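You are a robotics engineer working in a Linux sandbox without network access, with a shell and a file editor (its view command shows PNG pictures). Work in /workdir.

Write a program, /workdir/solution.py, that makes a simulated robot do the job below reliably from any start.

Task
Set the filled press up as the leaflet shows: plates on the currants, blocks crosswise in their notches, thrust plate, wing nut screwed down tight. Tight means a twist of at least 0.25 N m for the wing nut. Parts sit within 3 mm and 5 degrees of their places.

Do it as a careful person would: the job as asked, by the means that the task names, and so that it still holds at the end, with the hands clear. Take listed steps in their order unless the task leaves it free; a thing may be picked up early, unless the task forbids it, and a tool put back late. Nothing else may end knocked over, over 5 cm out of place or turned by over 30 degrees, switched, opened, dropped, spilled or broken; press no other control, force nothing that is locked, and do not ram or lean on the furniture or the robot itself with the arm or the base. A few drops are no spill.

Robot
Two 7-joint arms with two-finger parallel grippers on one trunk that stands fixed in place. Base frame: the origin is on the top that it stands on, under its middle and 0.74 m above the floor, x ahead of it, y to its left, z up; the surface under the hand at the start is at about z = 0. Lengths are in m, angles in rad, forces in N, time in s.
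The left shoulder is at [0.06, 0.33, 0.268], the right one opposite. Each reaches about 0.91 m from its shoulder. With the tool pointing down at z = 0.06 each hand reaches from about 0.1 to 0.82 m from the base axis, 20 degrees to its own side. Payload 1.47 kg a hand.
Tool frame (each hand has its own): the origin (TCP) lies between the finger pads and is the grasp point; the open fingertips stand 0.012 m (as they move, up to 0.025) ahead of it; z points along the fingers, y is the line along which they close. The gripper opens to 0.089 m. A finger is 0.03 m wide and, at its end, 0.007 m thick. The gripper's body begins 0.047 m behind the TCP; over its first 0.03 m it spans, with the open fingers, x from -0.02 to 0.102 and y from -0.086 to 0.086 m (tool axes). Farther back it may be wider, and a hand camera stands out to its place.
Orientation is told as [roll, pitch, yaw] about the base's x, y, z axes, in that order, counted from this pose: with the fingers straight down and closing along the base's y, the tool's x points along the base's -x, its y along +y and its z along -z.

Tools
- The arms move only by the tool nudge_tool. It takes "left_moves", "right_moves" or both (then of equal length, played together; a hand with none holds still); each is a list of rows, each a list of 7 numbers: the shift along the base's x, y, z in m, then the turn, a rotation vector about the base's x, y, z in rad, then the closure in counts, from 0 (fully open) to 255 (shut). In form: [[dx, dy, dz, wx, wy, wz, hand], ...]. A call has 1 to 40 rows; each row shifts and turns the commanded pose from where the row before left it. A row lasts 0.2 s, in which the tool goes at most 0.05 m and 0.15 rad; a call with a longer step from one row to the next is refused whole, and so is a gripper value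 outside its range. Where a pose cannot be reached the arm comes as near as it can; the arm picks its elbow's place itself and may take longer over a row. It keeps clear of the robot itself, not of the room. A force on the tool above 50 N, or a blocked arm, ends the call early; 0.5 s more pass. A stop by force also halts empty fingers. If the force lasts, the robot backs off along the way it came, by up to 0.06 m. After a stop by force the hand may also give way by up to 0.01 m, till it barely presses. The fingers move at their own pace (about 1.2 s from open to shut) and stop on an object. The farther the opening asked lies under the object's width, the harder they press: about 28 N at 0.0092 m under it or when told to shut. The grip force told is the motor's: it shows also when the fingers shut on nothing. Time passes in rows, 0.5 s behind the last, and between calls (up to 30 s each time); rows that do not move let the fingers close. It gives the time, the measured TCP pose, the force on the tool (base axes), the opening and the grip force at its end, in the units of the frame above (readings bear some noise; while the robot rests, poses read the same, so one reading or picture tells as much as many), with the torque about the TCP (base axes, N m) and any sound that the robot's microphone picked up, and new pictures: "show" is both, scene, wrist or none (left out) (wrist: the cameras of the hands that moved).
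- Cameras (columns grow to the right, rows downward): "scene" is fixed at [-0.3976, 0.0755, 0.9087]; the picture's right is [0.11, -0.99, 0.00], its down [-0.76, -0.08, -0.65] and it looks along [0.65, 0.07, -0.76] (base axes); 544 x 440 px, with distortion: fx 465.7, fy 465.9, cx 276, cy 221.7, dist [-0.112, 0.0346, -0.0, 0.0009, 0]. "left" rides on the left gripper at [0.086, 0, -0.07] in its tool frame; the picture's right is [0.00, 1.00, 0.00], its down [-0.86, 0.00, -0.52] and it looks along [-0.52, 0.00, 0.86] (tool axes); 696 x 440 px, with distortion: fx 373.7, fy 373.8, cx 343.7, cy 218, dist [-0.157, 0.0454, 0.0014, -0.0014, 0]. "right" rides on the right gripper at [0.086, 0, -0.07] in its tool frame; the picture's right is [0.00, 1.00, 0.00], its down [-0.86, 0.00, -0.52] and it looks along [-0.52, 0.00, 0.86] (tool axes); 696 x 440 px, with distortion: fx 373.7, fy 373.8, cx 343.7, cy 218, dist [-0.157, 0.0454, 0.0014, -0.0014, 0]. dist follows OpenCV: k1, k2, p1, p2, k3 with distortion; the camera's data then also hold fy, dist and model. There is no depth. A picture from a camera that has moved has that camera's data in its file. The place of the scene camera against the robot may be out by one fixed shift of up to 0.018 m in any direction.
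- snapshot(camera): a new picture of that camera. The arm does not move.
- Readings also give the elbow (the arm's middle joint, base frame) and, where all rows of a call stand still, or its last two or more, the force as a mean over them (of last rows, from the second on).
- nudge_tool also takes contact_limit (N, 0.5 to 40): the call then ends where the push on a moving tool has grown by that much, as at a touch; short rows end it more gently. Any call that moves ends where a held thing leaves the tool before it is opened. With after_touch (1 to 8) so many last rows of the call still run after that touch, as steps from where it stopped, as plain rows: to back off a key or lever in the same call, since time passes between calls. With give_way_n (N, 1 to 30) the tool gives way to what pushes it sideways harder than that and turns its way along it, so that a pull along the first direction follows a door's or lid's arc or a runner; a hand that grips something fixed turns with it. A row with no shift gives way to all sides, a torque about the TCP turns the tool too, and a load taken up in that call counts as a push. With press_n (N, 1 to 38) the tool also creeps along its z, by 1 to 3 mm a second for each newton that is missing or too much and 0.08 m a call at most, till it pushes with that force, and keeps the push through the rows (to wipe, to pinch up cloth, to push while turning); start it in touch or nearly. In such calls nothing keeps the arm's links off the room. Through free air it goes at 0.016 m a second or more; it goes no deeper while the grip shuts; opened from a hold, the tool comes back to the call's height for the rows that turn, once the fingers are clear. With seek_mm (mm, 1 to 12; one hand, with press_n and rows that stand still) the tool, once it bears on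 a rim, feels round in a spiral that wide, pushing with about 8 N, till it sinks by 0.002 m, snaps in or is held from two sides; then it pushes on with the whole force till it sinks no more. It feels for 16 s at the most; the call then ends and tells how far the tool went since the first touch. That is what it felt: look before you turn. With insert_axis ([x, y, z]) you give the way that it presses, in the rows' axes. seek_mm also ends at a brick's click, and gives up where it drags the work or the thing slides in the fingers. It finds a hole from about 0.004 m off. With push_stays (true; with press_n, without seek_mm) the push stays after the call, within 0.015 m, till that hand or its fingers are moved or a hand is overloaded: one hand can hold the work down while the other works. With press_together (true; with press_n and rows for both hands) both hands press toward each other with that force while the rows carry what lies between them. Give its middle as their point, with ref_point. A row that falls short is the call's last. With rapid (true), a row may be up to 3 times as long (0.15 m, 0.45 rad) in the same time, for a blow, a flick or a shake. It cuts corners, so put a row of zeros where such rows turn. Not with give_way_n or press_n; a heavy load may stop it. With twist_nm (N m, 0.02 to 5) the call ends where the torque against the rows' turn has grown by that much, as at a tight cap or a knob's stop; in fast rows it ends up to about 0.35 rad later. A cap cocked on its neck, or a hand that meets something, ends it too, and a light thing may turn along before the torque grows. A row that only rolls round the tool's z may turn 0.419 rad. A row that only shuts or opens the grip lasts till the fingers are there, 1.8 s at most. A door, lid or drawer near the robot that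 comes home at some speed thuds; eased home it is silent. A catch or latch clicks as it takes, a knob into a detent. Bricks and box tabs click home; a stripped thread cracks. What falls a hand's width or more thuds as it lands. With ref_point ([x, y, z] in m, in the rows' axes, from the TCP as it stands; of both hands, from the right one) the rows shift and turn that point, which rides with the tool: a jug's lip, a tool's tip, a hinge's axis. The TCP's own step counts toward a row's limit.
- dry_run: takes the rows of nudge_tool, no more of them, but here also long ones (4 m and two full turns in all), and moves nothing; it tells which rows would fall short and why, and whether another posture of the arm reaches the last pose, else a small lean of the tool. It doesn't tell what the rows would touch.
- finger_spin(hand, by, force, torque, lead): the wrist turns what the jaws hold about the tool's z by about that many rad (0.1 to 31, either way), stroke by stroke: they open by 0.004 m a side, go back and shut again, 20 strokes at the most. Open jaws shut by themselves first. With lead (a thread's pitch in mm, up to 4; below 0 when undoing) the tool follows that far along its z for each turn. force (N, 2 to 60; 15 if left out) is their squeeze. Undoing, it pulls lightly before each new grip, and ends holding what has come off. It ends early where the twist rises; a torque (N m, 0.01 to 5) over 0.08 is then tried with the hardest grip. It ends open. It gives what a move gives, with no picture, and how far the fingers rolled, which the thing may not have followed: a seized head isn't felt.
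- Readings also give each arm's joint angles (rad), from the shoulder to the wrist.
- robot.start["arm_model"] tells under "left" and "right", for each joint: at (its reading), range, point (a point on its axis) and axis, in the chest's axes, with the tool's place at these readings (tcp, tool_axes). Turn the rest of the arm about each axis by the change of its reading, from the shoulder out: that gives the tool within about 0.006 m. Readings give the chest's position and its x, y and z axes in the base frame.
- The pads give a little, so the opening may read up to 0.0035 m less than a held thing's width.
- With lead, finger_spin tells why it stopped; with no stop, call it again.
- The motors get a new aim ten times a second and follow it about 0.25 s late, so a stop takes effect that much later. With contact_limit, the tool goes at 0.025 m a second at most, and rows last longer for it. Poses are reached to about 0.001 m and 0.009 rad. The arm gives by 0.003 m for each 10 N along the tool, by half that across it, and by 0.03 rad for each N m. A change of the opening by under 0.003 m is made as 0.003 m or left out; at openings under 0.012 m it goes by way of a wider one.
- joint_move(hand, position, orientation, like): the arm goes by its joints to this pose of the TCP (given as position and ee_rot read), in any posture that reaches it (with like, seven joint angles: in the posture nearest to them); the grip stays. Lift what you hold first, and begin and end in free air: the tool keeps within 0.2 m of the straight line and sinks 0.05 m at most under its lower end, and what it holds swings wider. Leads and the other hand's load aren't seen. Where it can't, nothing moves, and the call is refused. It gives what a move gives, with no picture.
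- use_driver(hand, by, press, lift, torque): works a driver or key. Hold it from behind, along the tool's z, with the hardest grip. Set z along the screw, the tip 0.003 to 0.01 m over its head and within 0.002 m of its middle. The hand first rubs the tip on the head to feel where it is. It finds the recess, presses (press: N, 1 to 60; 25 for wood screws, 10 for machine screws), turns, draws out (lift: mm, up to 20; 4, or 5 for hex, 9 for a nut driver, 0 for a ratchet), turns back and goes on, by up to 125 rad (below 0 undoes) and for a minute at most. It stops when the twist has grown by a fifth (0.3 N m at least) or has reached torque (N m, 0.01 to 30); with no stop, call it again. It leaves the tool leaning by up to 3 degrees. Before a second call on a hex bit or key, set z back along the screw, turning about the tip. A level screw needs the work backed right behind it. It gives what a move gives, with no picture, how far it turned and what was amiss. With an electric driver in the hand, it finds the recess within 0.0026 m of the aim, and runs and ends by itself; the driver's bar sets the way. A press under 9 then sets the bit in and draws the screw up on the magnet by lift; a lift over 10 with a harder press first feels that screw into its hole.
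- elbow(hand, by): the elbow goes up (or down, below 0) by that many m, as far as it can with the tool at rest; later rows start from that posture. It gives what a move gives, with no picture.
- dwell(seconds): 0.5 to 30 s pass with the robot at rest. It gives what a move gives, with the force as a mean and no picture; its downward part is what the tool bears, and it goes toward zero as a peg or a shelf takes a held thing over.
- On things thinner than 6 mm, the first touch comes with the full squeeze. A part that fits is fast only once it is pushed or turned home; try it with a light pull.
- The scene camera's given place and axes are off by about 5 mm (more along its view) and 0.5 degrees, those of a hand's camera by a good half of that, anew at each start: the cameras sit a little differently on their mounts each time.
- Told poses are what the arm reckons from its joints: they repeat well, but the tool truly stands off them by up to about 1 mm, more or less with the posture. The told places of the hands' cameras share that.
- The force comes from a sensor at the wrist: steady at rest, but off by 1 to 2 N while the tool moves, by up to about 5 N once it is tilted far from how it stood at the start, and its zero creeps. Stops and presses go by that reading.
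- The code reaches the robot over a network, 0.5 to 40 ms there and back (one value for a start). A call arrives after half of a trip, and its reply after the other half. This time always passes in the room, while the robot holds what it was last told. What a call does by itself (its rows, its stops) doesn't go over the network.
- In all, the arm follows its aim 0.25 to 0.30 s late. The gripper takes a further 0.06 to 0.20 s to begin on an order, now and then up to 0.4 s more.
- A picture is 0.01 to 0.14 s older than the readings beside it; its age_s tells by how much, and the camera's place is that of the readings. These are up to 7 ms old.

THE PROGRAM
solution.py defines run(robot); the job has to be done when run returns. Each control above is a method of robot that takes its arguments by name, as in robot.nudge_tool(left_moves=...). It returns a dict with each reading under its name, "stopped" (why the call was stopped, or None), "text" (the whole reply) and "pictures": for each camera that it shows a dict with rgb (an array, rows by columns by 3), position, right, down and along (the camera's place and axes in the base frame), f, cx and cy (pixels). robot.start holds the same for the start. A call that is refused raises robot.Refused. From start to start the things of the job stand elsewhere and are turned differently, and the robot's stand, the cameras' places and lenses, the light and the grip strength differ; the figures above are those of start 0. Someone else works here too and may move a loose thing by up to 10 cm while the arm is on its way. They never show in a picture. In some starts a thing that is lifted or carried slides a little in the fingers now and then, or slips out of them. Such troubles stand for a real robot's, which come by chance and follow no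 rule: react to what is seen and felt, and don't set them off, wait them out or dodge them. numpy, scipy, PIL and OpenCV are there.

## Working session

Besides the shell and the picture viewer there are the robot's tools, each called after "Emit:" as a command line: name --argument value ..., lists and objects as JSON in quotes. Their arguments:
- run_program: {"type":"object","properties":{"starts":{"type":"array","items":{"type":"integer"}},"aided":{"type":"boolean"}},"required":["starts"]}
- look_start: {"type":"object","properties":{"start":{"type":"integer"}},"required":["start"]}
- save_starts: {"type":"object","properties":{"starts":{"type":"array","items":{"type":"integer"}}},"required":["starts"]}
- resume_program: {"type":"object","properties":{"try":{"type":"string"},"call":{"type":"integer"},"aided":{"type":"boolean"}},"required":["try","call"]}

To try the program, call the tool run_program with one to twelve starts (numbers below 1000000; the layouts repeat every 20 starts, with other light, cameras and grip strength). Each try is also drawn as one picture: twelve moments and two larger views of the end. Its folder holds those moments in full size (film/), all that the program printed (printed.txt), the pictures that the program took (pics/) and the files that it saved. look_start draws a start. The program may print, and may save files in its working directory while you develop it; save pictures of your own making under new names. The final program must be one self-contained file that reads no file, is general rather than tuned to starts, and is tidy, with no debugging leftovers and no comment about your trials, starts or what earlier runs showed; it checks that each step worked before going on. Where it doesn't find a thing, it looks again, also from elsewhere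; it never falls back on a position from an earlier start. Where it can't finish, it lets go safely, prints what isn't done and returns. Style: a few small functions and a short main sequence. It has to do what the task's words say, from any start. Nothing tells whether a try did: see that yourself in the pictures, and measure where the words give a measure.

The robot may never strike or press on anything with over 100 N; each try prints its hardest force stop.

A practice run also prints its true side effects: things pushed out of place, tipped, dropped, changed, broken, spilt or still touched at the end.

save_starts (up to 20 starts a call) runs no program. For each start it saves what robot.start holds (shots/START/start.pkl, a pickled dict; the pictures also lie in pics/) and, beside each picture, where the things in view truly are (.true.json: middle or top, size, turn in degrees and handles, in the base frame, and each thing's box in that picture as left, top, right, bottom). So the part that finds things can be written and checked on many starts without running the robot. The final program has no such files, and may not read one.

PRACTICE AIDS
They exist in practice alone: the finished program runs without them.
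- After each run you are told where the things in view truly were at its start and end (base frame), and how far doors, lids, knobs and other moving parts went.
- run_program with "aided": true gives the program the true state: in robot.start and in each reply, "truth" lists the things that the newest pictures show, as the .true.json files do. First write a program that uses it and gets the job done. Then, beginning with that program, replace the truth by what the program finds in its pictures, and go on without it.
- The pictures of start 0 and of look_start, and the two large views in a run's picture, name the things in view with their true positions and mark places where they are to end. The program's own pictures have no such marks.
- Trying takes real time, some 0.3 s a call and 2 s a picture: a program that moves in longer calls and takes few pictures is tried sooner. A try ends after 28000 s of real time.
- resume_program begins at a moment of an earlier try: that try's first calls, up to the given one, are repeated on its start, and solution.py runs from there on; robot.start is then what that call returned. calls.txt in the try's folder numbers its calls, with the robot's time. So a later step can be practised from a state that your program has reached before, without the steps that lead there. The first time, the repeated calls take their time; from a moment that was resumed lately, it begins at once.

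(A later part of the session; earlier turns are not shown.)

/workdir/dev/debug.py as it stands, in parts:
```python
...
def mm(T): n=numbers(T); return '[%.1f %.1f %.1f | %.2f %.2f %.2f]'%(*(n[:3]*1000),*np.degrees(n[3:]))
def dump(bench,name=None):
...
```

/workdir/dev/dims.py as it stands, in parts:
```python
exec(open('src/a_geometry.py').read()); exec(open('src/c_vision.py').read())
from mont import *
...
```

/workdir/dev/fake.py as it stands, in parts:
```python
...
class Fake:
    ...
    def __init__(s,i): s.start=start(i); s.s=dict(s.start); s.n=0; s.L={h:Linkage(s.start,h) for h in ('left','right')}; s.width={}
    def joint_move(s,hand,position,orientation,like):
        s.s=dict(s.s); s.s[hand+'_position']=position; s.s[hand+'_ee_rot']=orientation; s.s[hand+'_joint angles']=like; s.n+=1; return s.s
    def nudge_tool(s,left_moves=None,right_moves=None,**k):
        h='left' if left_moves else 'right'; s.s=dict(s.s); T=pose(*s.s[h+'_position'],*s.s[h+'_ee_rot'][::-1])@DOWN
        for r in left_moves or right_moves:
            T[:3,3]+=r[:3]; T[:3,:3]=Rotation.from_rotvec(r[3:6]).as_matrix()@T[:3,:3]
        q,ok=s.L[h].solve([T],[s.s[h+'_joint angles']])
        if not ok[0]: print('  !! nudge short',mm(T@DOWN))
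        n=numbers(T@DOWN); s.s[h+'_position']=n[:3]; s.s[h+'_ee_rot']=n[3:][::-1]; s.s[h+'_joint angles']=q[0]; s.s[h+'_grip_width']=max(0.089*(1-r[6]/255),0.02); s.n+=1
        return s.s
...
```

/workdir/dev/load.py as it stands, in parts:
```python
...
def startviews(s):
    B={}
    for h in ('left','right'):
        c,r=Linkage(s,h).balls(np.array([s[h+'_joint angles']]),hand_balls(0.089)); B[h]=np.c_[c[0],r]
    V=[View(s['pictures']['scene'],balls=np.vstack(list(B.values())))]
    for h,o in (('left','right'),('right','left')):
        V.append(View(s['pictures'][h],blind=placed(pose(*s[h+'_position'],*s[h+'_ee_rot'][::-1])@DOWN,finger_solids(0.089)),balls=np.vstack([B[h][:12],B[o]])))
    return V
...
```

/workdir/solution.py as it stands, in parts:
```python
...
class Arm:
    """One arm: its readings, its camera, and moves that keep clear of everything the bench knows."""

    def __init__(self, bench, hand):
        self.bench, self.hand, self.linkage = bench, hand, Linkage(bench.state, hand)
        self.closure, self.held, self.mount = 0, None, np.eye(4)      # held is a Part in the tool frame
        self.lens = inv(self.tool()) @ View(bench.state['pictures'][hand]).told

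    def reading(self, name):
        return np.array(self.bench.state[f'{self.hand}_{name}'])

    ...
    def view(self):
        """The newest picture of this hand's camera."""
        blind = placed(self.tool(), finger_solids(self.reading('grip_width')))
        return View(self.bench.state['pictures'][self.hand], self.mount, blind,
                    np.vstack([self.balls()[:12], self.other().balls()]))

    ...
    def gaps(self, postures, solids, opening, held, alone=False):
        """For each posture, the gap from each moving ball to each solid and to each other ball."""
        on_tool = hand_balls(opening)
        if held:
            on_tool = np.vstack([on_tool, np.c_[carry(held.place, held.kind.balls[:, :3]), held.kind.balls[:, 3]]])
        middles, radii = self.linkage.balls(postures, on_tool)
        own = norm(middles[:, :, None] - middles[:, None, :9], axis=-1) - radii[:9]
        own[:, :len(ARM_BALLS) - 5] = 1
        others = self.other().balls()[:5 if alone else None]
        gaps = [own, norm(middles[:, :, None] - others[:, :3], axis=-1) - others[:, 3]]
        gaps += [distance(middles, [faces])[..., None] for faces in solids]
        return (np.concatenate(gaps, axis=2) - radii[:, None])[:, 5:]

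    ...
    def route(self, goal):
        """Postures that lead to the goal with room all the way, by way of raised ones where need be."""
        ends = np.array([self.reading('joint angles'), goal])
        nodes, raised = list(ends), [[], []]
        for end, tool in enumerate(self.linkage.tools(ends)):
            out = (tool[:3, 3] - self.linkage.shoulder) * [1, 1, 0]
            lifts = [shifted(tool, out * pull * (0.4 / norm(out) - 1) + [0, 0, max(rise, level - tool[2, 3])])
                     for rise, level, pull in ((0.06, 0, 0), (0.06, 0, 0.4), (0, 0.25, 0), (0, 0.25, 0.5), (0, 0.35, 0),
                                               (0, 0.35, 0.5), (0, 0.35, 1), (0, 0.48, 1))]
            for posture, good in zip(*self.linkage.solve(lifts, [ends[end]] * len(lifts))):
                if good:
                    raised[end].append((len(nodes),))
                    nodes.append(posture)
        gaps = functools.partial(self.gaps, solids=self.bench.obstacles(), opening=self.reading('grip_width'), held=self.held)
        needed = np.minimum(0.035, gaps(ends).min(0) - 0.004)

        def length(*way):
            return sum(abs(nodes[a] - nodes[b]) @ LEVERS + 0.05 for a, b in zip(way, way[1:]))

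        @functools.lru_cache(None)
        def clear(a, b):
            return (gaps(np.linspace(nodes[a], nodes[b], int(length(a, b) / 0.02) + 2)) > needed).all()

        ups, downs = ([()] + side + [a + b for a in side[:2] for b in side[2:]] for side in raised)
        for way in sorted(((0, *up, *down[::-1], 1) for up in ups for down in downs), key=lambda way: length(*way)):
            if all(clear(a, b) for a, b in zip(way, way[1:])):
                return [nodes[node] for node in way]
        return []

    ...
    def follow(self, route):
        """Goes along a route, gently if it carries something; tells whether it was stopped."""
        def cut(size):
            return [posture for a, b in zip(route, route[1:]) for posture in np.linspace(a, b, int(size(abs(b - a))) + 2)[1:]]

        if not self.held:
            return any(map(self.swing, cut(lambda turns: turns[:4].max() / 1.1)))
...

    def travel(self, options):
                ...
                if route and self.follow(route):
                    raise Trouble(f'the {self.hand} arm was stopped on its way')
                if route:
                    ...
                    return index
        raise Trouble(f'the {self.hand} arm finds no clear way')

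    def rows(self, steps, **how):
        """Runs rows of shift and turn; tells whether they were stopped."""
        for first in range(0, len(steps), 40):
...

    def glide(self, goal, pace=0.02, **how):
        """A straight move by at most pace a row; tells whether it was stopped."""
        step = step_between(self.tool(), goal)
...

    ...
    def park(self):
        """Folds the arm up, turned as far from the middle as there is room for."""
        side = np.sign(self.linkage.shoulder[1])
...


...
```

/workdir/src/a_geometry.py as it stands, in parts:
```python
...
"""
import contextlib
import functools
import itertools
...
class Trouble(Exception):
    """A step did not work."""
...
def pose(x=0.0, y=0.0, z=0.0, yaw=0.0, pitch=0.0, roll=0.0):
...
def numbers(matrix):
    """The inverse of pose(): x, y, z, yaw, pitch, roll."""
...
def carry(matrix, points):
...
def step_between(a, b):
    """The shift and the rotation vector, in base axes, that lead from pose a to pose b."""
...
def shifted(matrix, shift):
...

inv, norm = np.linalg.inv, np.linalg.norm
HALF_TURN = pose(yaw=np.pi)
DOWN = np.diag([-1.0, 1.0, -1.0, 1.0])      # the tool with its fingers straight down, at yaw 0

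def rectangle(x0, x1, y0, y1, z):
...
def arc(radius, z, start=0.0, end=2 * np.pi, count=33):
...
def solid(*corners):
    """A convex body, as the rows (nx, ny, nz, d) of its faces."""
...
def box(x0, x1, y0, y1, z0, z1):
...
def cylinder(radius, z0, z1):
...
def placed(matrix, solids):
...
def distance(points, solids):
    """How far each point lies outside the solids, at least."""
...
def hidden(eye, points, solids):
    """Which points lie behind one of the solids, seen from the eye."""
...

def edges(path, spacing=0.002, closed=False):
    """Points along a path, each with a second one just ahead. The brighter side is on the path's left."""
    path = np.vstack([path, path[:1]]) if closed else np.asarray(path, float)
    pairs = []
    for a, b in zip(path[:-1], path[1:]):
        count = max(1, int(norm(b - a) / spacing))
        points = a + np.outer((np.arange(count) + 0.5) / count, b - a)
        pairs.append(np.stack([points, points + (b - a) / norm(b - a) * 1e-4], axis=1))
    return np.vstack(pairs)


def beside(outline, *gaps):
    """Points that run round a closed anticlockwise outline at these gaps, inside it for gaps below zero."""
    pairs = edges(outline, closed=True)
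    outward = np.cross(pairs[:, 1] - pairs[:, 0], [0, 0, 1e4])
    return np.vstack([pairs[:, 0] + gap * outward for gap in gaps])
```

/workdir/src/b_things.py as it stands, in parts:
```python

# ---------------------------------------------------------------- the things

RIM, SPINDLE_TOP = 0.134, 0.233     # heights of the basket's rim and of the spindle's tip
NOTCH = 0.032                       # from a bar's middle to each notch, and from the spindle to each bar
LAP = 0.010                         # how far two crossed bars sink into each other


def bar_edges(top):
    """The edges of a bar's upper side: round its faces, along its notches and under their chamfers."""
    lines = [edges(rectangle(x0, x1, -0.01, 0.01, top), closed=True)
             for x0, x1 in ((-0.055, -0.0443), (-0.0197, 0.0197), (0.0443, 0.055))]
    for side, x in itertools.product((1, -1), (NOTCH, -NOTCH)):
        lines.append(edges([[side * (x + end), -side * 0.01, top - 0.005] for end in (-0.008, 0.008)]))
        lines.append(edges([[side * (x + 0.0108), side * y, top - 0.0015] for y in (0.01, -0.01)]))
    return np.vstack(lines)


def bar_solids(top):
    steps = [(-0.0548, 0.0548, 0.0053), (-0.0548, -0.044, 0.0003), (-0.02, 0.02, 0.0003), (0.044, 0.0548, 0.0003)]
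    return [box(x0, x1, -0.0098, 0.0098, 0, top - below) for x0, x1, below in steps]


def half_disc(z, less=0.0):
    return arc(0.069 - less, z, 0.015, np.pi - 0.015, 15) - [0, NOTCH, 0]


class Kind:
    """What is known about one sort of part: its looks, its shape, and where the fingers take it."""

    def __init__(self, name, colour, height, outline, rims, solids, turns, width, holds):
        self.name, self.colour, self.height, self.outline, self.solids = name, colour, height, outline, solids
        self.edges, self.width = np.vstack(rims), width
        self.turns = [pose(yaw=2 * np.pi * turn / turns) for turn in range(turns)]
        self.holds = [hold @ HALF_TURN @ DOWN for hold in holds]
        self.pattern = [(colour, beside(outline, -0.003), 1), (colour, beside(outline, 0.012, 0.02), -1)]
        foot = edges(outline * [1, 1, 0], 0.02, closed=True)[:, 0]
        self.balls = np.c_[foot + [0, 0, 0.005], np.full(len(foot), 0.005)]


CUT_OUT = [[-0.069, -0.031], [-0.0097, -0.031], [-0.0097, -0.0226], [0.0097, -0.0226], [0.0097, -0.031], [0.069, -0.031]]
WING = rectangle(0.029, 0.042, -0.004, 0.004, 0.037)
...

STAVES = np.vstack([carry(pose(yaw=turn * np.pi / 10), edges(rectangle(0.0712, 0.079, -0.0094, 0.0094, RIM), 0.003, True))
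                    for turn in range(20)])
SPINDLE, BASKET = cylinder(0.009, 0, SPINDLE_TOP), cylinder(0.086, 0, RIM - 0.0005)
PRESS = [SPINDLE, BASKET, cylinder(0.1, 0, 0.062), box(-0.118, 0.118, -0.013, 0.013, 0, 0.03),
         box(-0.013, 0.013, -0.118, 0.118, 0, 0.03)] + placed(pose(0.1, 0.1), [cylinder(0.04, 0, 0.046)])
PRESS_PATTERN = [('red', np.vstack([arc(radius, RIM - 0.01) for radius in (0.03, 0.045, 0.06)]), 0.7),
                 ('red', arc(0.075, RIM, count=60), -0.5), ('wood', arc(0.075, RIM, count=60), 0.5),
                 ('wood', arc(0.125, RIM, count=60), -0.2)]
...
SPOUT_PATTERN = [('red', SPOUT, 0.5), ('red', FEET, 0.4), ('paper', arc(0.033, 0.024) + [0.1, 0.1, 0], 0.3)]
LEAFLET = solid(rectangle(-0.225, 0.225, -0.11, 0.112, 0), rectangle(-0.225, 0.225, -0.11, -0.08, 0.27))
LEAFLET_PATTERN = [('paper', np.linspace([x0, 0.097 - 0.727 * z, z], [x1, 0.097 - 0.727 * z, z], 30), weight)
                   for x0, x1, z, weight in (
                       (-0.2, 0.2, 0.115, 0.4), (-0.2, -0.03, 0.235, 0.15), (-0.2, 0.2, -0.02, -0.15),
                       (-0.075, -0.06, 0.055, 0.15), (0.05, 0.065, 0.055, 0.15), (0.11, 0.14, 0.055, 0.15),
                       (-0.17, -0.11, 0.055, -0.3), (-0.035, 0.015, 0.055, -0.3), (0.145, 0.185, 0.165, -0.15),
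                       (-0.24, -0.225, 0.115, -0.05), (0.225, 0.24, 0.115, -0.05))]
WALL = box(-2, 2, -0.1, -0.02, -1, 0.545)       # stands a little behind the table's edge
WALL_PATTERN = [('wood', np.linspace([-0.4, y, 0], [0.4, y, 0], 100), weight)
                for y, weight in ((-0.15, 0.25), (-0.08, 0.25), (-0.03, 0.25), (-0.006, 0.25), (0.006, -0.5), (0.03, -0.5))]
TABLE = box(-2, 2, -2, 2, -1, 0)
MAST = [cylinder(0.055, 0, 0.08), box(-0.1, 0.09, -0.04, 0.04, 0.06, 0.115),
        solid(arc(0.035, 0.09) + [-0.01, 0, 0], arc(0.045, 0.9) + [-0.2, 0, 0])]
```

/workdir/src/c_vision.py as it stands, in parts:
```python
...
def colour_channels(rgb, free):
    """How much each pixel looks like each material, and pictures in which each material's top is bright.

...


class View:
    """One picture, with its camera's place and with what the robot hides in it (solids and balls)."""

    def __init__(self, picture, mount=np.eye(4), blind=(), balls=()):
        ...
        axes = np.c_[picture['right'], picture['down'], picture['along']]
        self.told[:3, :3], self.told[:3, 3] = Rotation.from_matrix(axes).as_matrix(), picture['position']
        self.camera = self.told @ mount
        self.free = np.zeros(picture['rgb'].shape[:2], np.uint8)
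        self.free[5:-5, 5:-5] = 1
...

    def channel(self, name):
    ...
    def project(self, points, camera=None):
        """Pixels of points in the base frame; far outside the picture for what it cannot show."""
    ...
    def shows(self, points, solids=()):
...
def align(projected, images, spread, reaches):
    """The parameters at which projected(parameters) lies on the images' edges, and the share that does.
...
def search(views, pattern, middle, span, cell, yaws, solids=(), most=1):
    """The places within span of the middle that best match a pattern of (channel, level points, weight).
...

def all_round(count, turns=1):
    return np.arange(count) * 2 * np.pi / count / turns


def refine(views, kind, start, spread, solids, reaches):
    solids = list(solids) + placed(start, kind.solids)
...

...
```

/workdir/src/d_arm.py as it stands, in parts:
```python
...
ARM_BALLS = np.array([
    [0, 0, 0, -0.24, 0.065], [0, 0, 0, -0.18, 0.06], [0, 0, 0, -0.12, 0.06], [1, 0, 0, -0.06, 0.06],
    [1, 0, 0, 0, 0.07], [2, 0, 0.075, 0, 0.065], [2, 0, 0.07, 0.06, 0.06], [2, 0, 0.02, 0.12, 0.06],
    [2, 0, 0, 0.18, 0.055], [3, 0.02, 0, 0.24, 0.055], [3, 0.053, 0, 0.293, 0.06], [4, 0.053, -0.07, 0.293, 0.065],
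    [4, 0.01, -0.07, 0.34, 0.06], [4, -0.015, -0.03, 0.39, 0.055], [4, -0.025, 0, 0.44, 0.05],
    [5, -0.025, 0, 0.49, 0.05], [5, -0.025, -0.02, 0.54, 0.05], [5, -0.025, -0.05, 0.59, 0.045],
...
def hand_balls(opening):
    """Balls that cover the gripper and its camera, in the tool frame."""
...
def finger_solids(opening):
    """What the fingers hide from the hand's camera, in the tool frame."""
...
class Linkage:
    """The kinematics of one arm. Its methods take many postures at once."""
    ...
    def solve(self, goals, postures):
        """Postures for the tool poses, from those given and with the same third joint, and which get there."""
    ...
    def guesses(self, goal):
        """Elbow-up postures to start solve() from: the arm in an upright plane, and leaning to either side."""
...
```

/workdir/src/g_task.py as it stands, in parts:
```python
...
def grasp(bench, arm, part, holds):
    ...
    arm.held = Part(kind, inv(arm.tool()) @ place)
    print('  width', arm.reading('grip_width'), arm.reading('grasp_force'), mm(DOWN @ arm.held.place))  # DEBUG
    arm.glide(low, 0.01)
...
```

```bash
cd /workdir && cp -r src dev/src_v1 && python3 - <<'E'
s=open('src/a_geometry.py').read()
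s=s.replace("import contextlib\n","import collections\nimport contextlib\n")
old=s[s.index("def edges(path"):]
new='''def edges(path, spacing=0.002, closed=False):
    """Points along an edge of a face that looks up, each with one just ahead and one just above it.

    The brighter side is on the path's left.
    """
    path = np.vstack([path, path[:1]]) if closed else np.asarray(path, float)
    triples = []
    for a, b in zip(path[:-1], path[1:]):
        count = max(1, int(norm(b - a) / spacing))
        points = a + np.outer((np.arange(count) + 0.5) / count, b - a)
        triples.append(np.stack([points, points + unit(b - a) * 1e-4, points + [0, 0, 1e-4]], axis=1))
    return np.vstack(triples)


def beside(outline, *gaps):
    """Points that run round a closed anticlockwise outline at these gaps, inside it for gaps below zero."""
    triples = edges(outline, closed=True)
    outward = np.cross(triples[:, 1] - triples[:, 0], [0, 0, 1e4])
    return np.vstack([triples[:, 0] + gap * outward for gap in gaps])
'''
s=s.replace(old,new)
s=s.replace('''inv, norm = np.linalg.inv, np.linalg.norm
HALF_TURN = pose(yaw=np.pi)
''','''def unit(vector):
    return vector / norm(vector)


def all_round(count, turns=1):
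    return np.arange(count) * 2 * np.pi / count / turns


inv, norm = np.linalg.inv, np.linalg.norm
HALF_TURN, FLIP = pose(yaw=np.pi), pose(roll=np.pi)
''')
open('src/a_geometry.py','w').write(s)

s=open('src/b_things.py').read()
tail=s[s.index("STAVES = "):]
head='''

# ---------------------------------------------------------------- the things

CURRANTS, RIM, SPINDLE_TOP = 0.124, 0.1345, 0.233       # heights above the table
NOTCH = 0.032       # from a bar's middle to each notch, and from the spindle to each bar
LAP = 0.010         # how far two crossed bars sink into each other

Grip = collections.namedtuple('Grip', 'hold width')     # the tool's pose in a part's frame, and the width there


def grips_on(face, width, depth):
    """Straight and pitched grips from above a face, with the fingertips this deep below it."""
    return [Grip(face @ pose(0, 0, 0.025 * np.cos(pitch) + 0.015 * abs(np.sin(pitch)) - depth, yaw, pitch) @ DOWN, width)
            for yaw in (0, np.pi) for pitch in (0, 0.45, -0.45, 0.9, -0.9)]


class Kind:
    """What is known about one sort of part: its looks, its shape, how it can lie and how it can be taken.

    holds are the grips that fit into the press; slack is how far x, y, z and the tilt may be off there.
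    """

    def __init__(self, name, colour, height, turns, lines, solids, lies, holds, grips, slack):
        self.name, self.colour, self.height, self.solids, self.slack = name, colour, height, solids, slack
        self.edges, self.round = np.vstack(lines), turns > 2
        self.turns = [pose(yaw=yaw) for yaw in all_round(turns)]
        self.holds = [Grip(turn @ hold @ HALF_TURN @ DOWN, grips[0].width) for turn in self.turns for hold in holds]
        self.grips = [Grip(turn @ hold, width) for turn in self.turns for hold, width in grips]
        self.points = self.edges[::len(self.edges) // 40, 0]
        self.rests = [self.rest(pose(pitch=pitch, roll=roll)) for pitch, roll in np.radians([(0, 0)] + lies)]

    def rest(self, attitude):
        """The part's pose when it lies on the table in this attitude, and its colour pattern from above."""
        points = carry(attitude, self.edges[:, 0])
        lift = [0, 0, -points[:, 2].min()]
        outline = points[ConvexHull(points[:, :2]).vertices] + lift
        outline[:, 2] = outline[:, 2].mean()
        return shifted(attitude, lift), [(self.colour, beside(outline, -0.003), 1),
                                         (self.colour, beside(outline, 0.012, 0.02), -1)]


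def bar_top(top, chamfer=0.0015):
    """The edges of a bar's upper side: round its faces, along its notches and under their chamfers."""
    inner, outer = 0.0212 - chamfer, 0.0428 + chamfer
    lines = [edges(rectangle(x0, x1, -0.01, 0.01, top), closed=True)
             for x0, x1 in ((-0.055, -outer), (-inner, inner), (outer, 0.055))]
    for side, x in itertools.product((1, -1), (NOTCH, -NOTCH)):
        lines.append(edges([[side * (x + end), -side * 0.01, top - 0.005] for end in (-0.008, 0.008)]))
        if chamfer:
            lines.append(edges([[side * (x + 0.0108), side * y, top - chamfer] for y in (0.01, -0.01)]))
    return np.vstack(lines)


def bar_solids(top, bottom):
    pieces = [(-0.0548, -0.044), (-0.02, 0.02), (0.044, 0.0548)]
    return ([box(-0.0548, 0.0548, -0.0098, 0.0098, bottom, top - 0.0053)]
            + [box(x0, x1, -0.0098, 0.0098, 0.0003, top - 0.0003) for x0, x1 in pieces])


def flanks(profile, half):
    """The edges of the upright sides, at y = +-half, of a part whose right half has this (x, z) profile in mm."""
    path = np.c_[np.array(profile) / 1000, [half] * len(profile)]
    side = carry(pose(roll=np.pi / 2), np.vstack([edges(path), edges(path[::-1] * [-1, 1, 1])]))
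    return np.vstack([side, carry(HALF_TURN, side)])


def half_disc(z, less=0.0):
    return arc(0.069 - less, z, 0.015, np.pi - 0.015, 15) - [0, NOTCH, 0]


CUT_OUT = [[-0.069, -0.031], [-0.0097, -0.031], [-0.0097, -0.0226], [0.0097, -0.0226], [0.0097, -0.031]]
DISC = np.vstack([np.c_[CUT_OUT, [0] * 5], half_disc(0)[:-1]])
PLATE = Kind(
    'pressing plate', 'wood', 0.032, 1,
    [bar_top(0.032), edges(DISC + [0, 0, 0.012], closed=True), carry(FLIP, edges(DISC[::-1] * [1, -1, 1], closed=True))],
    bar_solids(0.032, 0.01) + [solid(half_disc(0.0003, 0.001), half_disc(0.0117, 0.001))],
    lies=[(0, 180), (0, 136), (0, 90), (0, 216)], holds=[pose(-0.039, 0, 0.043), pose(0.039, 0, 0.043, np.pi)],
    grips=sum((grips_on(pose(x, 0, 0.032), 0.02, 0.016) for x in (0, -0.039, 0.039)), [])
    + grips_on(pose(0, 0.003) @ FLIP, 0.068, 0.012) + grips_on(pose(0, 0.037, 0.006, roll=-np.pi / 2), 0.012, 0.02)
    + grips_on(pose(0.035, -0.031, 0.006, roll=np.pi / 2), 0.012, 0.016),
    slack=(0.0018, 0.0014, 0.008, 0.045))

PROFILE = [(0, 0), (21.2, 0), (21.2, 5), (42.8, 5), (42.8, 0), (55, 0), (55, 24), (44.3, 24), (42.8, 22.5), (42.8, 19),
           (21.2, 19), (21.2, 22.5), (19.7, 24), (0, 24)]
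BLOCK = Kind(
    'press block', 'wood', 0.024, 2,
    [bar_top(0.024), carry(FLIP, bar_top(0, 0)), flanks(PROFILE, 0.01)], bar_solids(0.024, 0.0053),
    lies=[(0, 90), (0, 180), (90, 0)], holds=[pose(-0.038, 0, 0.0375)],
    grips=sum((grips_on(pose(x, 0, 0.012, roll=roll) @ pose(z=0.022 - width / 2), width, 0.016)
               for roll, width in zip(all_round(4), (0.02, 0.024) * 2) for x in (0, -0.042)), []),
    slack=(0.0028, 0.0028, 0.0022, 0.045))

THRUST = Kind(
    'thrust plate', 'dark', 0.018, 12,
    [edges(arc(0.044, 0.005)), edges(arc(0.009, 0.018)), carry(FLIP, edges(arc(0.044, 0)))],
    [cylinder(0.043, 0.0003, 0.0047), cylinder(0.0175, 0.0003, 0.0177)],
    lies=[], holds=[pose(z=0.0315)], grips=grips_on(pose(z=0.018), 0.036, 0.012)[:5], slack=(0.0028, 0.0028, 0.003, 0.06))

NUT_HALF = np.vstack([edges(arc(0.016, 0.025, 0.5, 2.64, 11)), edges(rectangle(0.029, 0.042, -0.004, 0.004, 0.037))])
NUT = Kind(
    'wing nut', 'red', 0.037, 2,
    [NUT_HALF, carry(HALF_TURN, NUT_HALF), edges(arc(0.0082, 0.027)[::-1]), carry(FLIP, edges(arc(0.016, 0))),
     carry(FLIP, edges(arc(0.0082, 0)[::-1])), flanks([(16, 9.5), (41, 16), (43.5, 35), (41, 37), (29, 37), (16, 27)], 0.004),
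     flanks([(16, 1), (16, 9)], 0)],
    [cylinder(0.015, 0.0003, 0.024), box(-0.041, 0.041, -0.0035, 0.0035, 0.016, 0.026),
     box(0.028, 0.041, -0.0035, 0.0035, 0.016, 0.0367), box(-0.041, -0.028, -0.0035, 0.0035, 0.016, 0.0367)],
    lies=[(16, 90), (-16, 90), (0, 140), (0, 180)], holds=[pose(z=0.031)],
    grips=grips_on(pose(z=0.027), 0.032, 0.02) + grips_on(pose(0.036, 0, 0.037), 0.008, 0.017) + grips_on(FLIP, 0.032, 0.014)
    + grips_on(pose(0, -0.016, 0.0135, roll=np.pi / 2), 0.027, 0.022),
    slack=(0.0028, 0.0028, 0.016, 0.08))
KINDS = PLATE, BLOCK, THRUST, NUT


class Part:
    """One part. It is not sure if it has fallen, or if it was not clearly seen."""

    def __init__(self, kind, place, sure=True):
        self.kind, self.place, self.sure = kind, place, sure

    def points(self):
        return carry(self.place, self.kind.points)

    def solids(self):
        return placed(self.place, self.kind.solids)

    def overlaps(self, other):
        points = self.points()
        return distance(0.55 * points + 0.45 * points.mean(0), other.solids()).min() < -0.001

    def sits_in(self, slot):
        off = inv(slot) @ self.place
        askew = abs(off[1, 0]) if self.kind.colour == 'wood' else 0
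        facing = off[0, 0] > 0 or self.kind is not PLATE
        return facing and (abs(np.r_[off[:3, 3], max(np.arccos(min(off[2, 2], 1)), askew)]) < self.kind.slack).all()


'''
tail=tail.replace("SPINDLE, BASKET = cylinder(0.009, 0, SPINDLE_TOP), cylinder(0.086, 0, RIM - 0.0005)",
"SPINDLE = solid(*(arc(radius, z, count=21) for radius, z in ((0.009, 0), (0.009, SPINDLE_TOP - 0.004), (0.005, SPINDLE_TOP))))")
tail=tail.replace("PRESS = [SPINDLE, BASKET, ","PRESS = [SPINDLE, cylinder(0.086, 0, CURRANTS), ")
open('src/b_things.py','w').write(head+tail)

s=open('src/c_vision.py').read()
old=s[s.index("class View:"):s.index("        self.free = np.zeros")]
new='''def camera_of(picture):
    camera = pose(*picture['position'])
    camera[:3, :3] = Rotation.from_matrix(np.c_[picture['right'], picture['down'], picture['along']]).as_matrix()
    return camera


class View:
    """One picture, with its camera's pose and with what the robot hides in it (solids and balls)."""

    def __init__(self, picture, camera, blind=(), balls=()):
        self.picture, self.camera, self.blind, self.channels = picture, camera, list(blind), {}
'''
s=s.replace(old,new)
s=s.replace('''def all_round(count, turns=1):
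    return np.arange(count) * 2 * np.pi / count / turns


''','')
old=s[s.index("def refine("):]
new='''def seen_edges(view, kind, place, solids):
    """The edges of those faces of a part that look at the camera; none if most of them are hidden."""
    rays = carry(inv(place), view.camera[:3, 3]) - kind.edges[:, 0]
    facing = kind.edges[((kind.edges[:, 2] - kind.edges[:, 0]) * rays).sum(1) > 0.5e-4 * norm(rays, axis=1)]
    shown = facing[view.shows(carry(place, facing[:, 0]), list(solids) + placed(place, kind.solids))]
    return shown[:, :2] if len(shown) > max(25, 0.25 * len(facing)) else []


def refine(views, kind, start, spread, solids, reaches):
    shown = [(view, pairs) for view in views for pairs in [seen_edges(view, kind, start, solids)] if len(pairs)]
    if not shown:
        return start, 0.0
    values, share = align(lambda values: [view.project(carry(start @ pose(*values), pairs)) for view, pairs in shown],
                          [view.channel(kind.colour + ' edge') for view, _ in shown], spread, reaches)
    return start @ pose(*values), share


# How uncertain a part's pose is (x, y, z, yaw, pitch, roll), and hops that get a fit off a neighbouring edge.
SHIFTS = [pose(sign * x) for x in (0.002, 0.005, 0.009) for sign in (1, -1)]
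SLIDES = SHIFTS + [pose(z=z) for z in (-0.005, -0.002, 0.002)] + [pose(pitch=a) for a in (-0.1, -0.04, 0.04, 0.1)]
SWAYS = [hop for sign in (1, -1) for hop in (pose(y=sign * 0.004), pose(yaw=sign * 0.12))]
ON_TABLE = (0.01, 0.01, 1e-6, 0.2), SHIFTS + SWAYS
IN_HAND = (0.003, 0.001, 0.002, 0.01, 0.03, 0.003), SLIDES
ANYHOW = (0.004, 0.004, 0.004, 0.06, 0.06, 0.06), SLIDES + SWAYS + [pose(roll=a) for a in (-0.25, 0.25)]


def fit(views, kind, start, freedom, solids=()):
    """The pose near start at which a part's edges lie on those in the views, and the share of them that do."""
    spread, hops = freedom
    place, share = refine(views, kind, start, spread, solids, (7, 4, 2.5, 2))
    while 0.1 < share < 0.8:
        better = max((refine(views, kind, place @ hop, spread, solids, (5, 3, 2)) for hop in hops), key=lambda f: f[1])
        if better[1] < share + 0.04:
            break
        place, share = better
    return place, share


def spot(views, kind, rest, middle, span, solids, most=10):
    """Where parts of one kind seem to lie in one way, as (match of the colour, share of the edges, part)."""
    attitude, pattern = rest
    upright = attitude[2, 2] > 0.99
    found = []
    for match, guess in search(views, pattern, middle, span, span / 130, [0] if kind.round else all_round(60), solids, most):
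        if match > 0.5 or (match > 0.3 and not upright):
            centre = pose(*pattern[0][1].mean(0)[:2])
            starts = [guess] + [guess @ centre @ HALF_TURN @ inv(centre)] * (kind is PLATE or not upright)
            place, share = max((fit(views, kind, start @ attitude, ON_TABLE if upright else ANYHOW, solids) for start in starts),
                               key=lambda fitted: fitted[1])
            found.append((match, share, Part(kind, place)))
    return found
'''
s=s.replace(old,new)
open('src/c_vision.py','w').write(s)
E
cat > src/e_motion.py <<'E'


LEVERS = np.array([0.7, 0.7, 0.4, 0.55, 0.3, 0.3, 0.12])      # how far each joint moves the arm, m per rad
Option = collections.namedtuple('Option', 'cost label posture')


class Arm:
    """One arm: its readings, its camera, and moves that keep clear of everything the bench knows."""

    def __init__(self, bench, hand):
        self.bench, self.hand, self.linkage = bench, hand, Linkage(bench.state, hand)
        self.lens = inv(self.tool()) @ camera_of(bench.state['pictures'][hand])
        self.closure, self.parked = 0, False
        self.held, self.held_width = None, 0.0      # held is a Part in the tool frame

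    def reading(self, name):
        return np.array(self.bench.state[f'{self.hand}_{name}'])

    def tool(self):
        return pose(*self.reading('position'), *self.reading('ee_rot')[::-1]) @ DOWN

    def other(self):
        return next(arm for arm in self.bench.arms if arm is not self)

    def balls(self):
        middles, radii = self.linkage.balls(self.reading('joint angles')[None], hand_balls(self.reading('grip_width')))
        return np.c_[middles[0], radii]

    def view(self):
        """The newest picture of this hand's camera."""
        blind = placed(self.tool(), finger_solids(self.reading('grip_width')))
        return View(self.bench.state['pictures'][self.hand], self.tool() @ self.lens, blind,
                    np.vstack([self.balls()[:12], self.other().balls()[:len(ARM_BALLS)]]))

    def look(self):
        self.rows([np.zeros(6)], show='wrist')
        return self.view()

    def gaps(self, postures, solids, opening, alone=False):
        """For each posture, the gap from each moving ball to each solid and to each other ball."""
        on_tool = hand_balls(opening)
        if self.held:
            on_tool = np.vstack([on_tool, np.pad(self.held.points(), ((0, 0), (0, 1)), constant_values=0.002)])
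        middles, radii = self.linkage.balls(postures, on_tool)
        own = norm(middles[:, :, None] - middles[:, None, :9], axis=-1) - radii[:9]
        own[:, :len(ARM_BALLS) - 5] = 1
        others = self.other().balls()[:5 if alone else None]
        gaps = [own, norm(middles[:, :, None] - others[:, :3], axis=-1) - others[:, 3]]
        gaps += [distance(middles, [faces])[..., None] for faces in solids]
        return (np.concatenate(gaps, axis=2) - radii[:, None])[:, 5:]

    def options(self, ways, solids, opening=None, alone=False):
        """Those of the ways, pairs of a label and a list of tool poses, that the arm can go; the roomiest first.

        Each option has the posture at the way's first pose. With alone, the other arm is taken to make room.
        """
        if not ways:
            return []
        paths, now = np.array([path for _, path in ways]), self.reading('joint angles')
        index = np.repeat(np.arange(len(paths)), 3)
        postures = np.vstack([self.linkage.guesses(path[0]) for path in paths])
        first, cost = postures, abs(postures[:, 2] - now[2]) if self.held else 0.3 * abs(postures[:, 2])
        for stage in range(paths.shape[1]):
            postures, good = self.linkage.solve(paths[index, stage], postures)
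            first = postures if stage == 0 else first
            index, postures, first, cost = index[good], postures[good], first[good], cost[good]
            if not len(index):
                return []
            gaps = self.gaps(postures, solids, opening or self.reading('grip_width'), alone)
            links, hand = gaps[:, :len(ARM_BALLS) - 5].min((1, 2)), gaps[:, len(ARM_BALLS) - 5:].min((1, 2))
            cost = cost + 8 * np.maximum(0.04 - links, 0) + 15 * np.maximum(0.008 - hand, 0)
            cost = cost + np.maximum(abs(postures[:, 6]) - 2.5, 0) + np.maximum(0.5 - postures[:, 3], 0)
            good = (links > 0.008) & (hand > (0.012 if stage == 0 else -0.001))
            index, postures, first, cost = index[good], postures[good], first[good], cost[good]
            if not len(index):
                return []
        cost = cost + 0.1 * abs(first - now) @ LEVERS
        return [Option(cost[best], ways[index[best]][0], first[best]) for best in np.argsort(cost)]

    def route(self, goal):
        """Postures that lead to the goal with room all the way, by way of raised ones where need be."""
        ends = np.array([self.reading('joint angles'), goal])
        nodes, raised = list(ends), [[], []]
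        for end, tool in enumerate(self.linkage.tools(ends)):
            out = (tool[:3, 3] - self.linkage.shoulder) * [1, 1, 0]
            lifts = [shifted(tool, out * pull * (0.4 / norm(out) - 1) + [0, 0, max(rise, level - tool[2, 3])])
                     for rise, level, pull in ((0.06, 0, 0), (0.06, 0, 0.4), (0, 0.25, 0), (0, 0.25, 0.5), (0, 0.35, 0),
                                               (0, 0.35, 0.5), (0, 0.35, 1), (0, 0.48, 1))]
            for posture, good in zip(*self.linkage.solve(lifts, [ends[end]] * len(lifts))):
                if good:
                    raised[end].append((len(nodes),))
                    nodes.append(posture)
        gaps = functools.partial(self.gaps, solids=self.bench.obstacles(), opening=self.reading('grip_width'))
        needed = np.minimum(0.035, gaps(ends).min(0) - 0.004)

        def length(*way):
            return sum(abs(nodes[a] - nodes[b]) @ LEVERS + 0.05 for a, b in zip(way, way[1:]))

        @functools.lru_cache(None)
        def clear(a, b):
            return (gaps(np.linspace(nodes[a], nodes[b], int(length(a, b) / 0.02) + 2)) > needed).all()

        ups, downs = ([()] + side + [a + b for a in side[:2] for b in side[2:]] for side in raised)
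        for way in sorted(((0, *up, *down[::-1], 1) for up in ups for down in downs), key=lambda way: length(*way)):
            if all(clear(a, b) for a, b in zip(way, way[1:])):
                return [nodes[node] for node in way]
        return []

    def swing(self, posture):
        x, y, z, yaw, pitch, roll = numbers(self.linkage.tools(posture[None])[0] @ DOWN).tolist()
        return self.bench.call('joint_move', hand=self.hand, position=[x, y, z], orientation=[roll, pitch, yaw],
                               like=posture.tolist())

    def follow(self, route):
        """Goes along a route, gently if it carries something; tells whether it was stopped."""
        def cut(size):
            return [posture for a, b in zip(route, route[1:]) for posture in np.linspace(a, b, int(size(abs(b - a))) + 2)[1:]]

        self.parked = False
        if not self.held:
            return any(map(self.swing, cut(lambda turns: turns[:5].max() / 1.1)))
        if abs(route[-1] - route[0])[[2, 4]].max() > 0.3:
            return any(map(self.swing, cut(lambda turns: turns @ LEVERS / 0.2)))
        tools = [self.tool(), *self.linkage.tools(np.array(cut(lambda turns: max(turns @ LEVERS / 0.04, turns.sum() / 0.13))))]
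        return self.rows([step_between(a, b) for a, b in zip(tools, tools[1:])])

    def travel(self, options):
        """Goes to the first of the options that a route leads to, and gives its label."""
        for option in options[:12]:
            route = self.route(option.posture)
            with contextlib.suppress(self.bench.robot.Refused):
                if route and self.follow(route):
                    raise Trouble(f'the {self.hand} arm was stopped on its way')
                if route:
                    return option.label
        raise Trouble(f'the {self.hand} arm finds no clear way')

    def rows(self, steps, **how):
        """Runs rows of shift and turn; tells whether they were stopped."""
        rows = [[*map(float, step), self.closure] for step in steps]
        return any(self.bench.call('nudge_tool', **{self.hand + '_moves': rows[first:first + 40]}, **how)
                   for first in range(0, len(rows), 40))

    def move(self, step, pace=0.02, **how):
        """A straight move by at most pace a row; tells whether it was stopped."""
        step = np.pad(step, (0, 6 - len(step)))
        count = int(max(norm(step[:3]) / pace, norm(step[3:]) / 0.12)) + 1
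        return self.rows([step / count] * count, **how)

    def glide(self, goal, pace=0.02, **how):
        return self.move(step_between(self.tool(), goal), pace, **how)

    def back_off(self, way, pace=0.02):
        self.glide(self.tool() @ pose(z=-way), pace)

    def fingers(self, opening):
        self.closure = int(round(255 * max(0, 1 - opening / 0.089)))
        self.rows([np.zeros(6)])

    def park(self):
        """Folds the arm up, turned as far from the middle as there is room for."""
        side = np.sign(self.linkage.shoulder[1])
        ways = [(0.1 * turn + out, [pose(*self.linkage.shoulder[:2], 0.5, side * (0.9 - 0.3 * turn)) @ pose(out) @ HALF_TURN @ DOWN])
                for turn in range(6) for out in (0.26, 0.34)]
        if not self.parked:
            self.travel(sorted(self.options(ways, self.bench.obstacles()), key=lambda option: option.cost + option.label))
        self.parked = True
E
cat > src/f_bench.py <<'E'


# ---------------------------------------------------------------- the bench

class Bench:
    """The robot and all that it has seen: the fixed things, the loose parts and the stack on the press."""

    def __init__(self, robot):
        self.robot, self.state = robot, robot.start
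        self.arms = [Arm(self, 'left'), Arm(self, 'right')]
        self.main, self.press = self.arms[0], None
        self.room, self.loose, self.stack, self.on_table = list(MAST), [], [], []

    def call(self, control, **arguments):
        """Works a control, and tells whether it was stopped. Raises Trouble if a held part has been lost."""
        self.state = getattr(self.robot, control)(**arguments)
        for arm in self.arms:
            if arm.held and arm.reading('grip_width') < arm.held_width - 0.005:
                lost, arm.held = arm.held, None
                self.loose.append(Part(lost.kind, pose(*(arm.tool() @ lost.place)[:2, 3]), sure=False))
                print('SLIP', lost.kind.name, N, mm(arm.tool() @ lost.place))  # DEBUG
                raise Trouble(f'the {lost.kind.name} slipped out of the fingers')
        return bool(self.state['stopped'])

    def standing(self):
        """Everything but the table and the loose parts."""
        press = [] if self.press is None else placed(self.press, PRESS)
        return self.room + press + [faces for part in self.stack for faces in part.solids()]

    def obstacles(self, but=None):
        rim = [] if self.press is None else placed(self.press, [cylinder(0.086, 0, RIM)])
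        return [TABLE] + rim + self.standing() + [faces for part in self.loose if part is not but for faces in part.solids()]

    def notice(self, view):
        """Brings the list of loose parts up to date with a picture."""
        solids, (eye, along) = self.standing(), view.camera[:3, [3, 2]].T
        plain = [part for part in self.loose if part.sure and norm(part.place[:3, 3] - eye) < 0.5
                 and view.shows(part.points() + [0, 0, 0.002], solids).mean() > 0.9]
        found = []
        for part in plain:
            flat = part.place[2, 2] > 0.999 and abs(part.place[2, 3]) < 0.001
            part.place, share = fit([view], part.kind, part.place, ON_TABLE if flat else ANYHOW, solids)
            found += [(1, share, part)] * (share > 0.5)
        middle, span = eye + along * eye[2] / max(-along[2], 0.6), min(0.5, 1.3 * eye[2])
        found += [seen for kind in KINDS for seen in spot([view], kind, kind.rests[0], middle, span, solids)]
        self.loose = [part for part in self.loose if part not in plain]
        self.add(found, 1.25)

    def add(self, found, least):
        """Lists the best of what was spotted, each where no other part is."""
        for match, share, part in sorted(found, key=lambda seen: -seen[0] - seen[1]):
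            if match + share > least and not any(part.overlaps(other) for other in self.loose + self.stack):
                self.loose.append(part)
                self.on_table.append(part.place[:2, 3])


def find_furniture(bench):
    """Finds the press, the leaflet and the wall behind it; turns the hands to look round until it has."""
    scene = bench.state['pictures']['scene']
    views = [View(scene, camera_of(scene), balls=np.vstack([arm.balls() for arm in bench.arms]))]
    views += [arm.view() for arm in bench.arms]
    spins = [-1.3 * np.sign(arm.reading('joint angles')[6]) * np.eye(7)[6] for arm in bench.arms]
    for turn in range(4):
        for arm, spin in zip(bench.arms, spins):
            arm.swing(arm.reading('joint angles') + spin)
            views.append(arm.look())
        if turn:
            sure, press = search(views, PRESS_PATTERN, (0.4, 0), 0.55, 0.005, [0], MAST)[0]
            plain, leaflet = search(views, LEAFLET_PATTERN, (0.5, 0), 0.75, 0.008, all_round(90), MAST + placed(press, PRESS))[0]
            print('furniture', sure, plain)  # DEBUG
            if sure > 0.4 and plain > 0.95:
                break
    if sure < 0.4:
        raise Trouble('the press is not to be seen')
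    bench.press = press
    bench.room += placed(leaflet, [LEAFLET])
    yaws = numbers(leaflet)[3] + np.radians(np.arange(-25, 26))
    sure, wall = search(views[1:], WALL_PATTERN, leaflet[:2, 3], 0.8, 0.006, yaws, bench.standing())[0]
    print('wall', sure, mm(inv(wall) @ press))  # DEBUG
    bench.room += placed(wall, [WALL] if sure > 0.3 else [])
    bench.main = min(bench.arms, key=lambda arm: norm(arm.linkage.shoulder - press[:3, 3]) - 0.1 * (arm.hand == 'left'))
    bench.on_table += [press[:2, 3], leaflet[:2, 3]] + [arm.linkage.shoulder[:2] for arm in bench.arms]
    return views[1:]


def fit_staves(views, press, spread, solids=()):
    """The share of the staves' edges that fit, the press's pose, and the error of the camera's mount."""
    solids = list(solids) + placed(press, [SPINDLE])
    shown = [STAVES[view.shows(carry(press, STAVES[:, 0]), solids), :2] for view in views]

    def projected(values):
        place, mount = press @ pose(*values[:4]), pose(*values[4:])
        return [view.project(carry(place, pairs), view.camera @ mount) for view, pairs in zip(views, shown)]

    if not all(map(len, shown)):
        return 0.0, press, pose()
    values, share = align(projected, [view.channel('wood edge') for view in views], spread, (10, 7, 5, 3, 2, 2))
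    return share, press @ pose(*values[:4]), pose(*values[4:])


def measure_press(bench):
    """Looks at the press from all sides, for its exact pose and for how the main hand's camera truly sits."""
    arm, views = bench.main, []
    bearing = np.arctan2(*(bench.press[:2, 3] - arm.linkage.shoulder[:2])[::-1])
    for turn, height in zip(np.linspace(-2.6, 2.6, 6), (0.4, 0.29) * 3):
        ways = [(None, [pose(*bench.press[:2, 3], height, bearing + turn) @ HALF_TURN @ DOWN])]
        arm.travel(arm.options(ways, bench.obstacles()))
        views.append(arm.look())
    centre = search(views, PRESS_PATTERN, bench.press[:2, 3], 0.13, 0.002, [0])[0][1]
    spout = search(views, SPOUT_PATTERN, centre[:2, 3], 0.15, 0.002, all_round(120), placed(centre, PRESS[:3]))[0][1]
    share, press, mount = max((fit_staves(views, centre @ pose(yaw=numbers(spout)[3] + more), [0.005, 0.005, 1e-6, 0.05] + [0.005] * 6)
                               for more in (-0.07, 0, 0.07)), key=lambda found: found[0])
    print('press', '%.2f' % share, mm(press), 'mount', mm(mount))  # DEBUG
    if share < 0.5:
        raise Trouble('the staves of the basket cannot be made out')
    bench.press, arm.lens = press, arm.lens @ mount
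    for view in views:
        view.camera = view.camera @ mount
    return views


def survey(bench):
    views = find_furniture(bench)
    bench.main.other().park()
    for view in views + measure_press(bench):
        bench.notice(view)
    print('survey', sorted(part.kind.name[-5:] for part in bench.loose))  # DEBUG
    dump(bench, 'survey')  # DEBUG


def look_at(bench, arm, point, bearings):
    """A close picture of a point from one of these sides; none if the arm can't get there."""
    ways = [(3 * (height + back), [pose(*point[:2], height, bearing) @ pose(back) @ HALF_TURN @ DOWN])
            for bearing in bearings for height, back in ((0.18, 0.04), (0.28, 0.02), (0.18, 0.16), (0.3, 0.1), (0.25, 0.25))]
    options = sorted(arm.options(ways, bench.obstacles()), key=lambda option: option.cost + option.label)
    if not any(arm.route(option.posture) for option in options[:6]):
        return []
    arm.travel(options)
    return [arm.look()]


def look_from_sides(bench, point, count):
    """Pictures of a point from several sides, by the main hand if it gets there."""
    for arm in (bench.main, bench.main.other()):
        arm.other().park()
        views = [view for side in all_round(count) for view in look_at(bench, arm, point, side + all_round(4, count))]
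        if views:
            return views
    return []


def examine(bench, doubtful):
    """Finds out what lies where a part may be, whichever way up."""
    middle = doubtful.place[:3, 3]
    views = look_from_sides(bench, middle, 3)
    bench.loose.remove(doubtful)
    dump(bench, 'examine', views)  # DEBUG
    if views:
        found = [(match + 0.04 * (rest is kind.rests[0]), share, part)
                 for kind in KINDS for rest in kind.rests[:None if kind is doubtful.kind else 1]
                 for match, share, part in spot(views, kind, rest, middle, 0.22, bench.standing(), 5)]
        print('  examined', [(p.kind.name[-5:], '%.2f %.2f' % (m, s), mm(p.place)) for m, s, p in found if p.kind is doubtful.kind and norm(p.place[:3, 3] - middle) < 0.15])  # DEBUG
        bench.loose = [part for part in bench.loose if not any(part.overlaps(other) for match, share, other in found if share > 0.6)]
        bench.add([(0.7 + 0.3 * match, share, part) for match, share, part in found], 1.35)


def look_around(bench, kind):
    """Searches the table, from the press outward, until a part of this kind is listed."""
    for radius in (0.25, 0.45):
        for bearing in all_round(8):
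            point = (bench.press @ pose(yaw=bearing) @ pose(radius))[:3, 3]
            if distance(point + [0, 0, 0.4], bench.room) < 0.05:
                continue
            for view in look_from_sides(bench, point, 1):
                bench.notice(view)
                for match, share, part in spot([view], kind, kind.rests[0], point, 0.25, bench.obstacles()[1:], 1):
                    if not any(other.kind is kind for other in bench.loose):
                        examine_later = Part(kind, part.place, sure=False)
                        bench.loose.append(examine_later)
                        examine(bench, examine_later)
            if any(part.kind is kind for part in bench.loose):
                return
    raise Trouble(f'a {kind.name} is nowhere to be seen')
E
```

```text
(no output)
```

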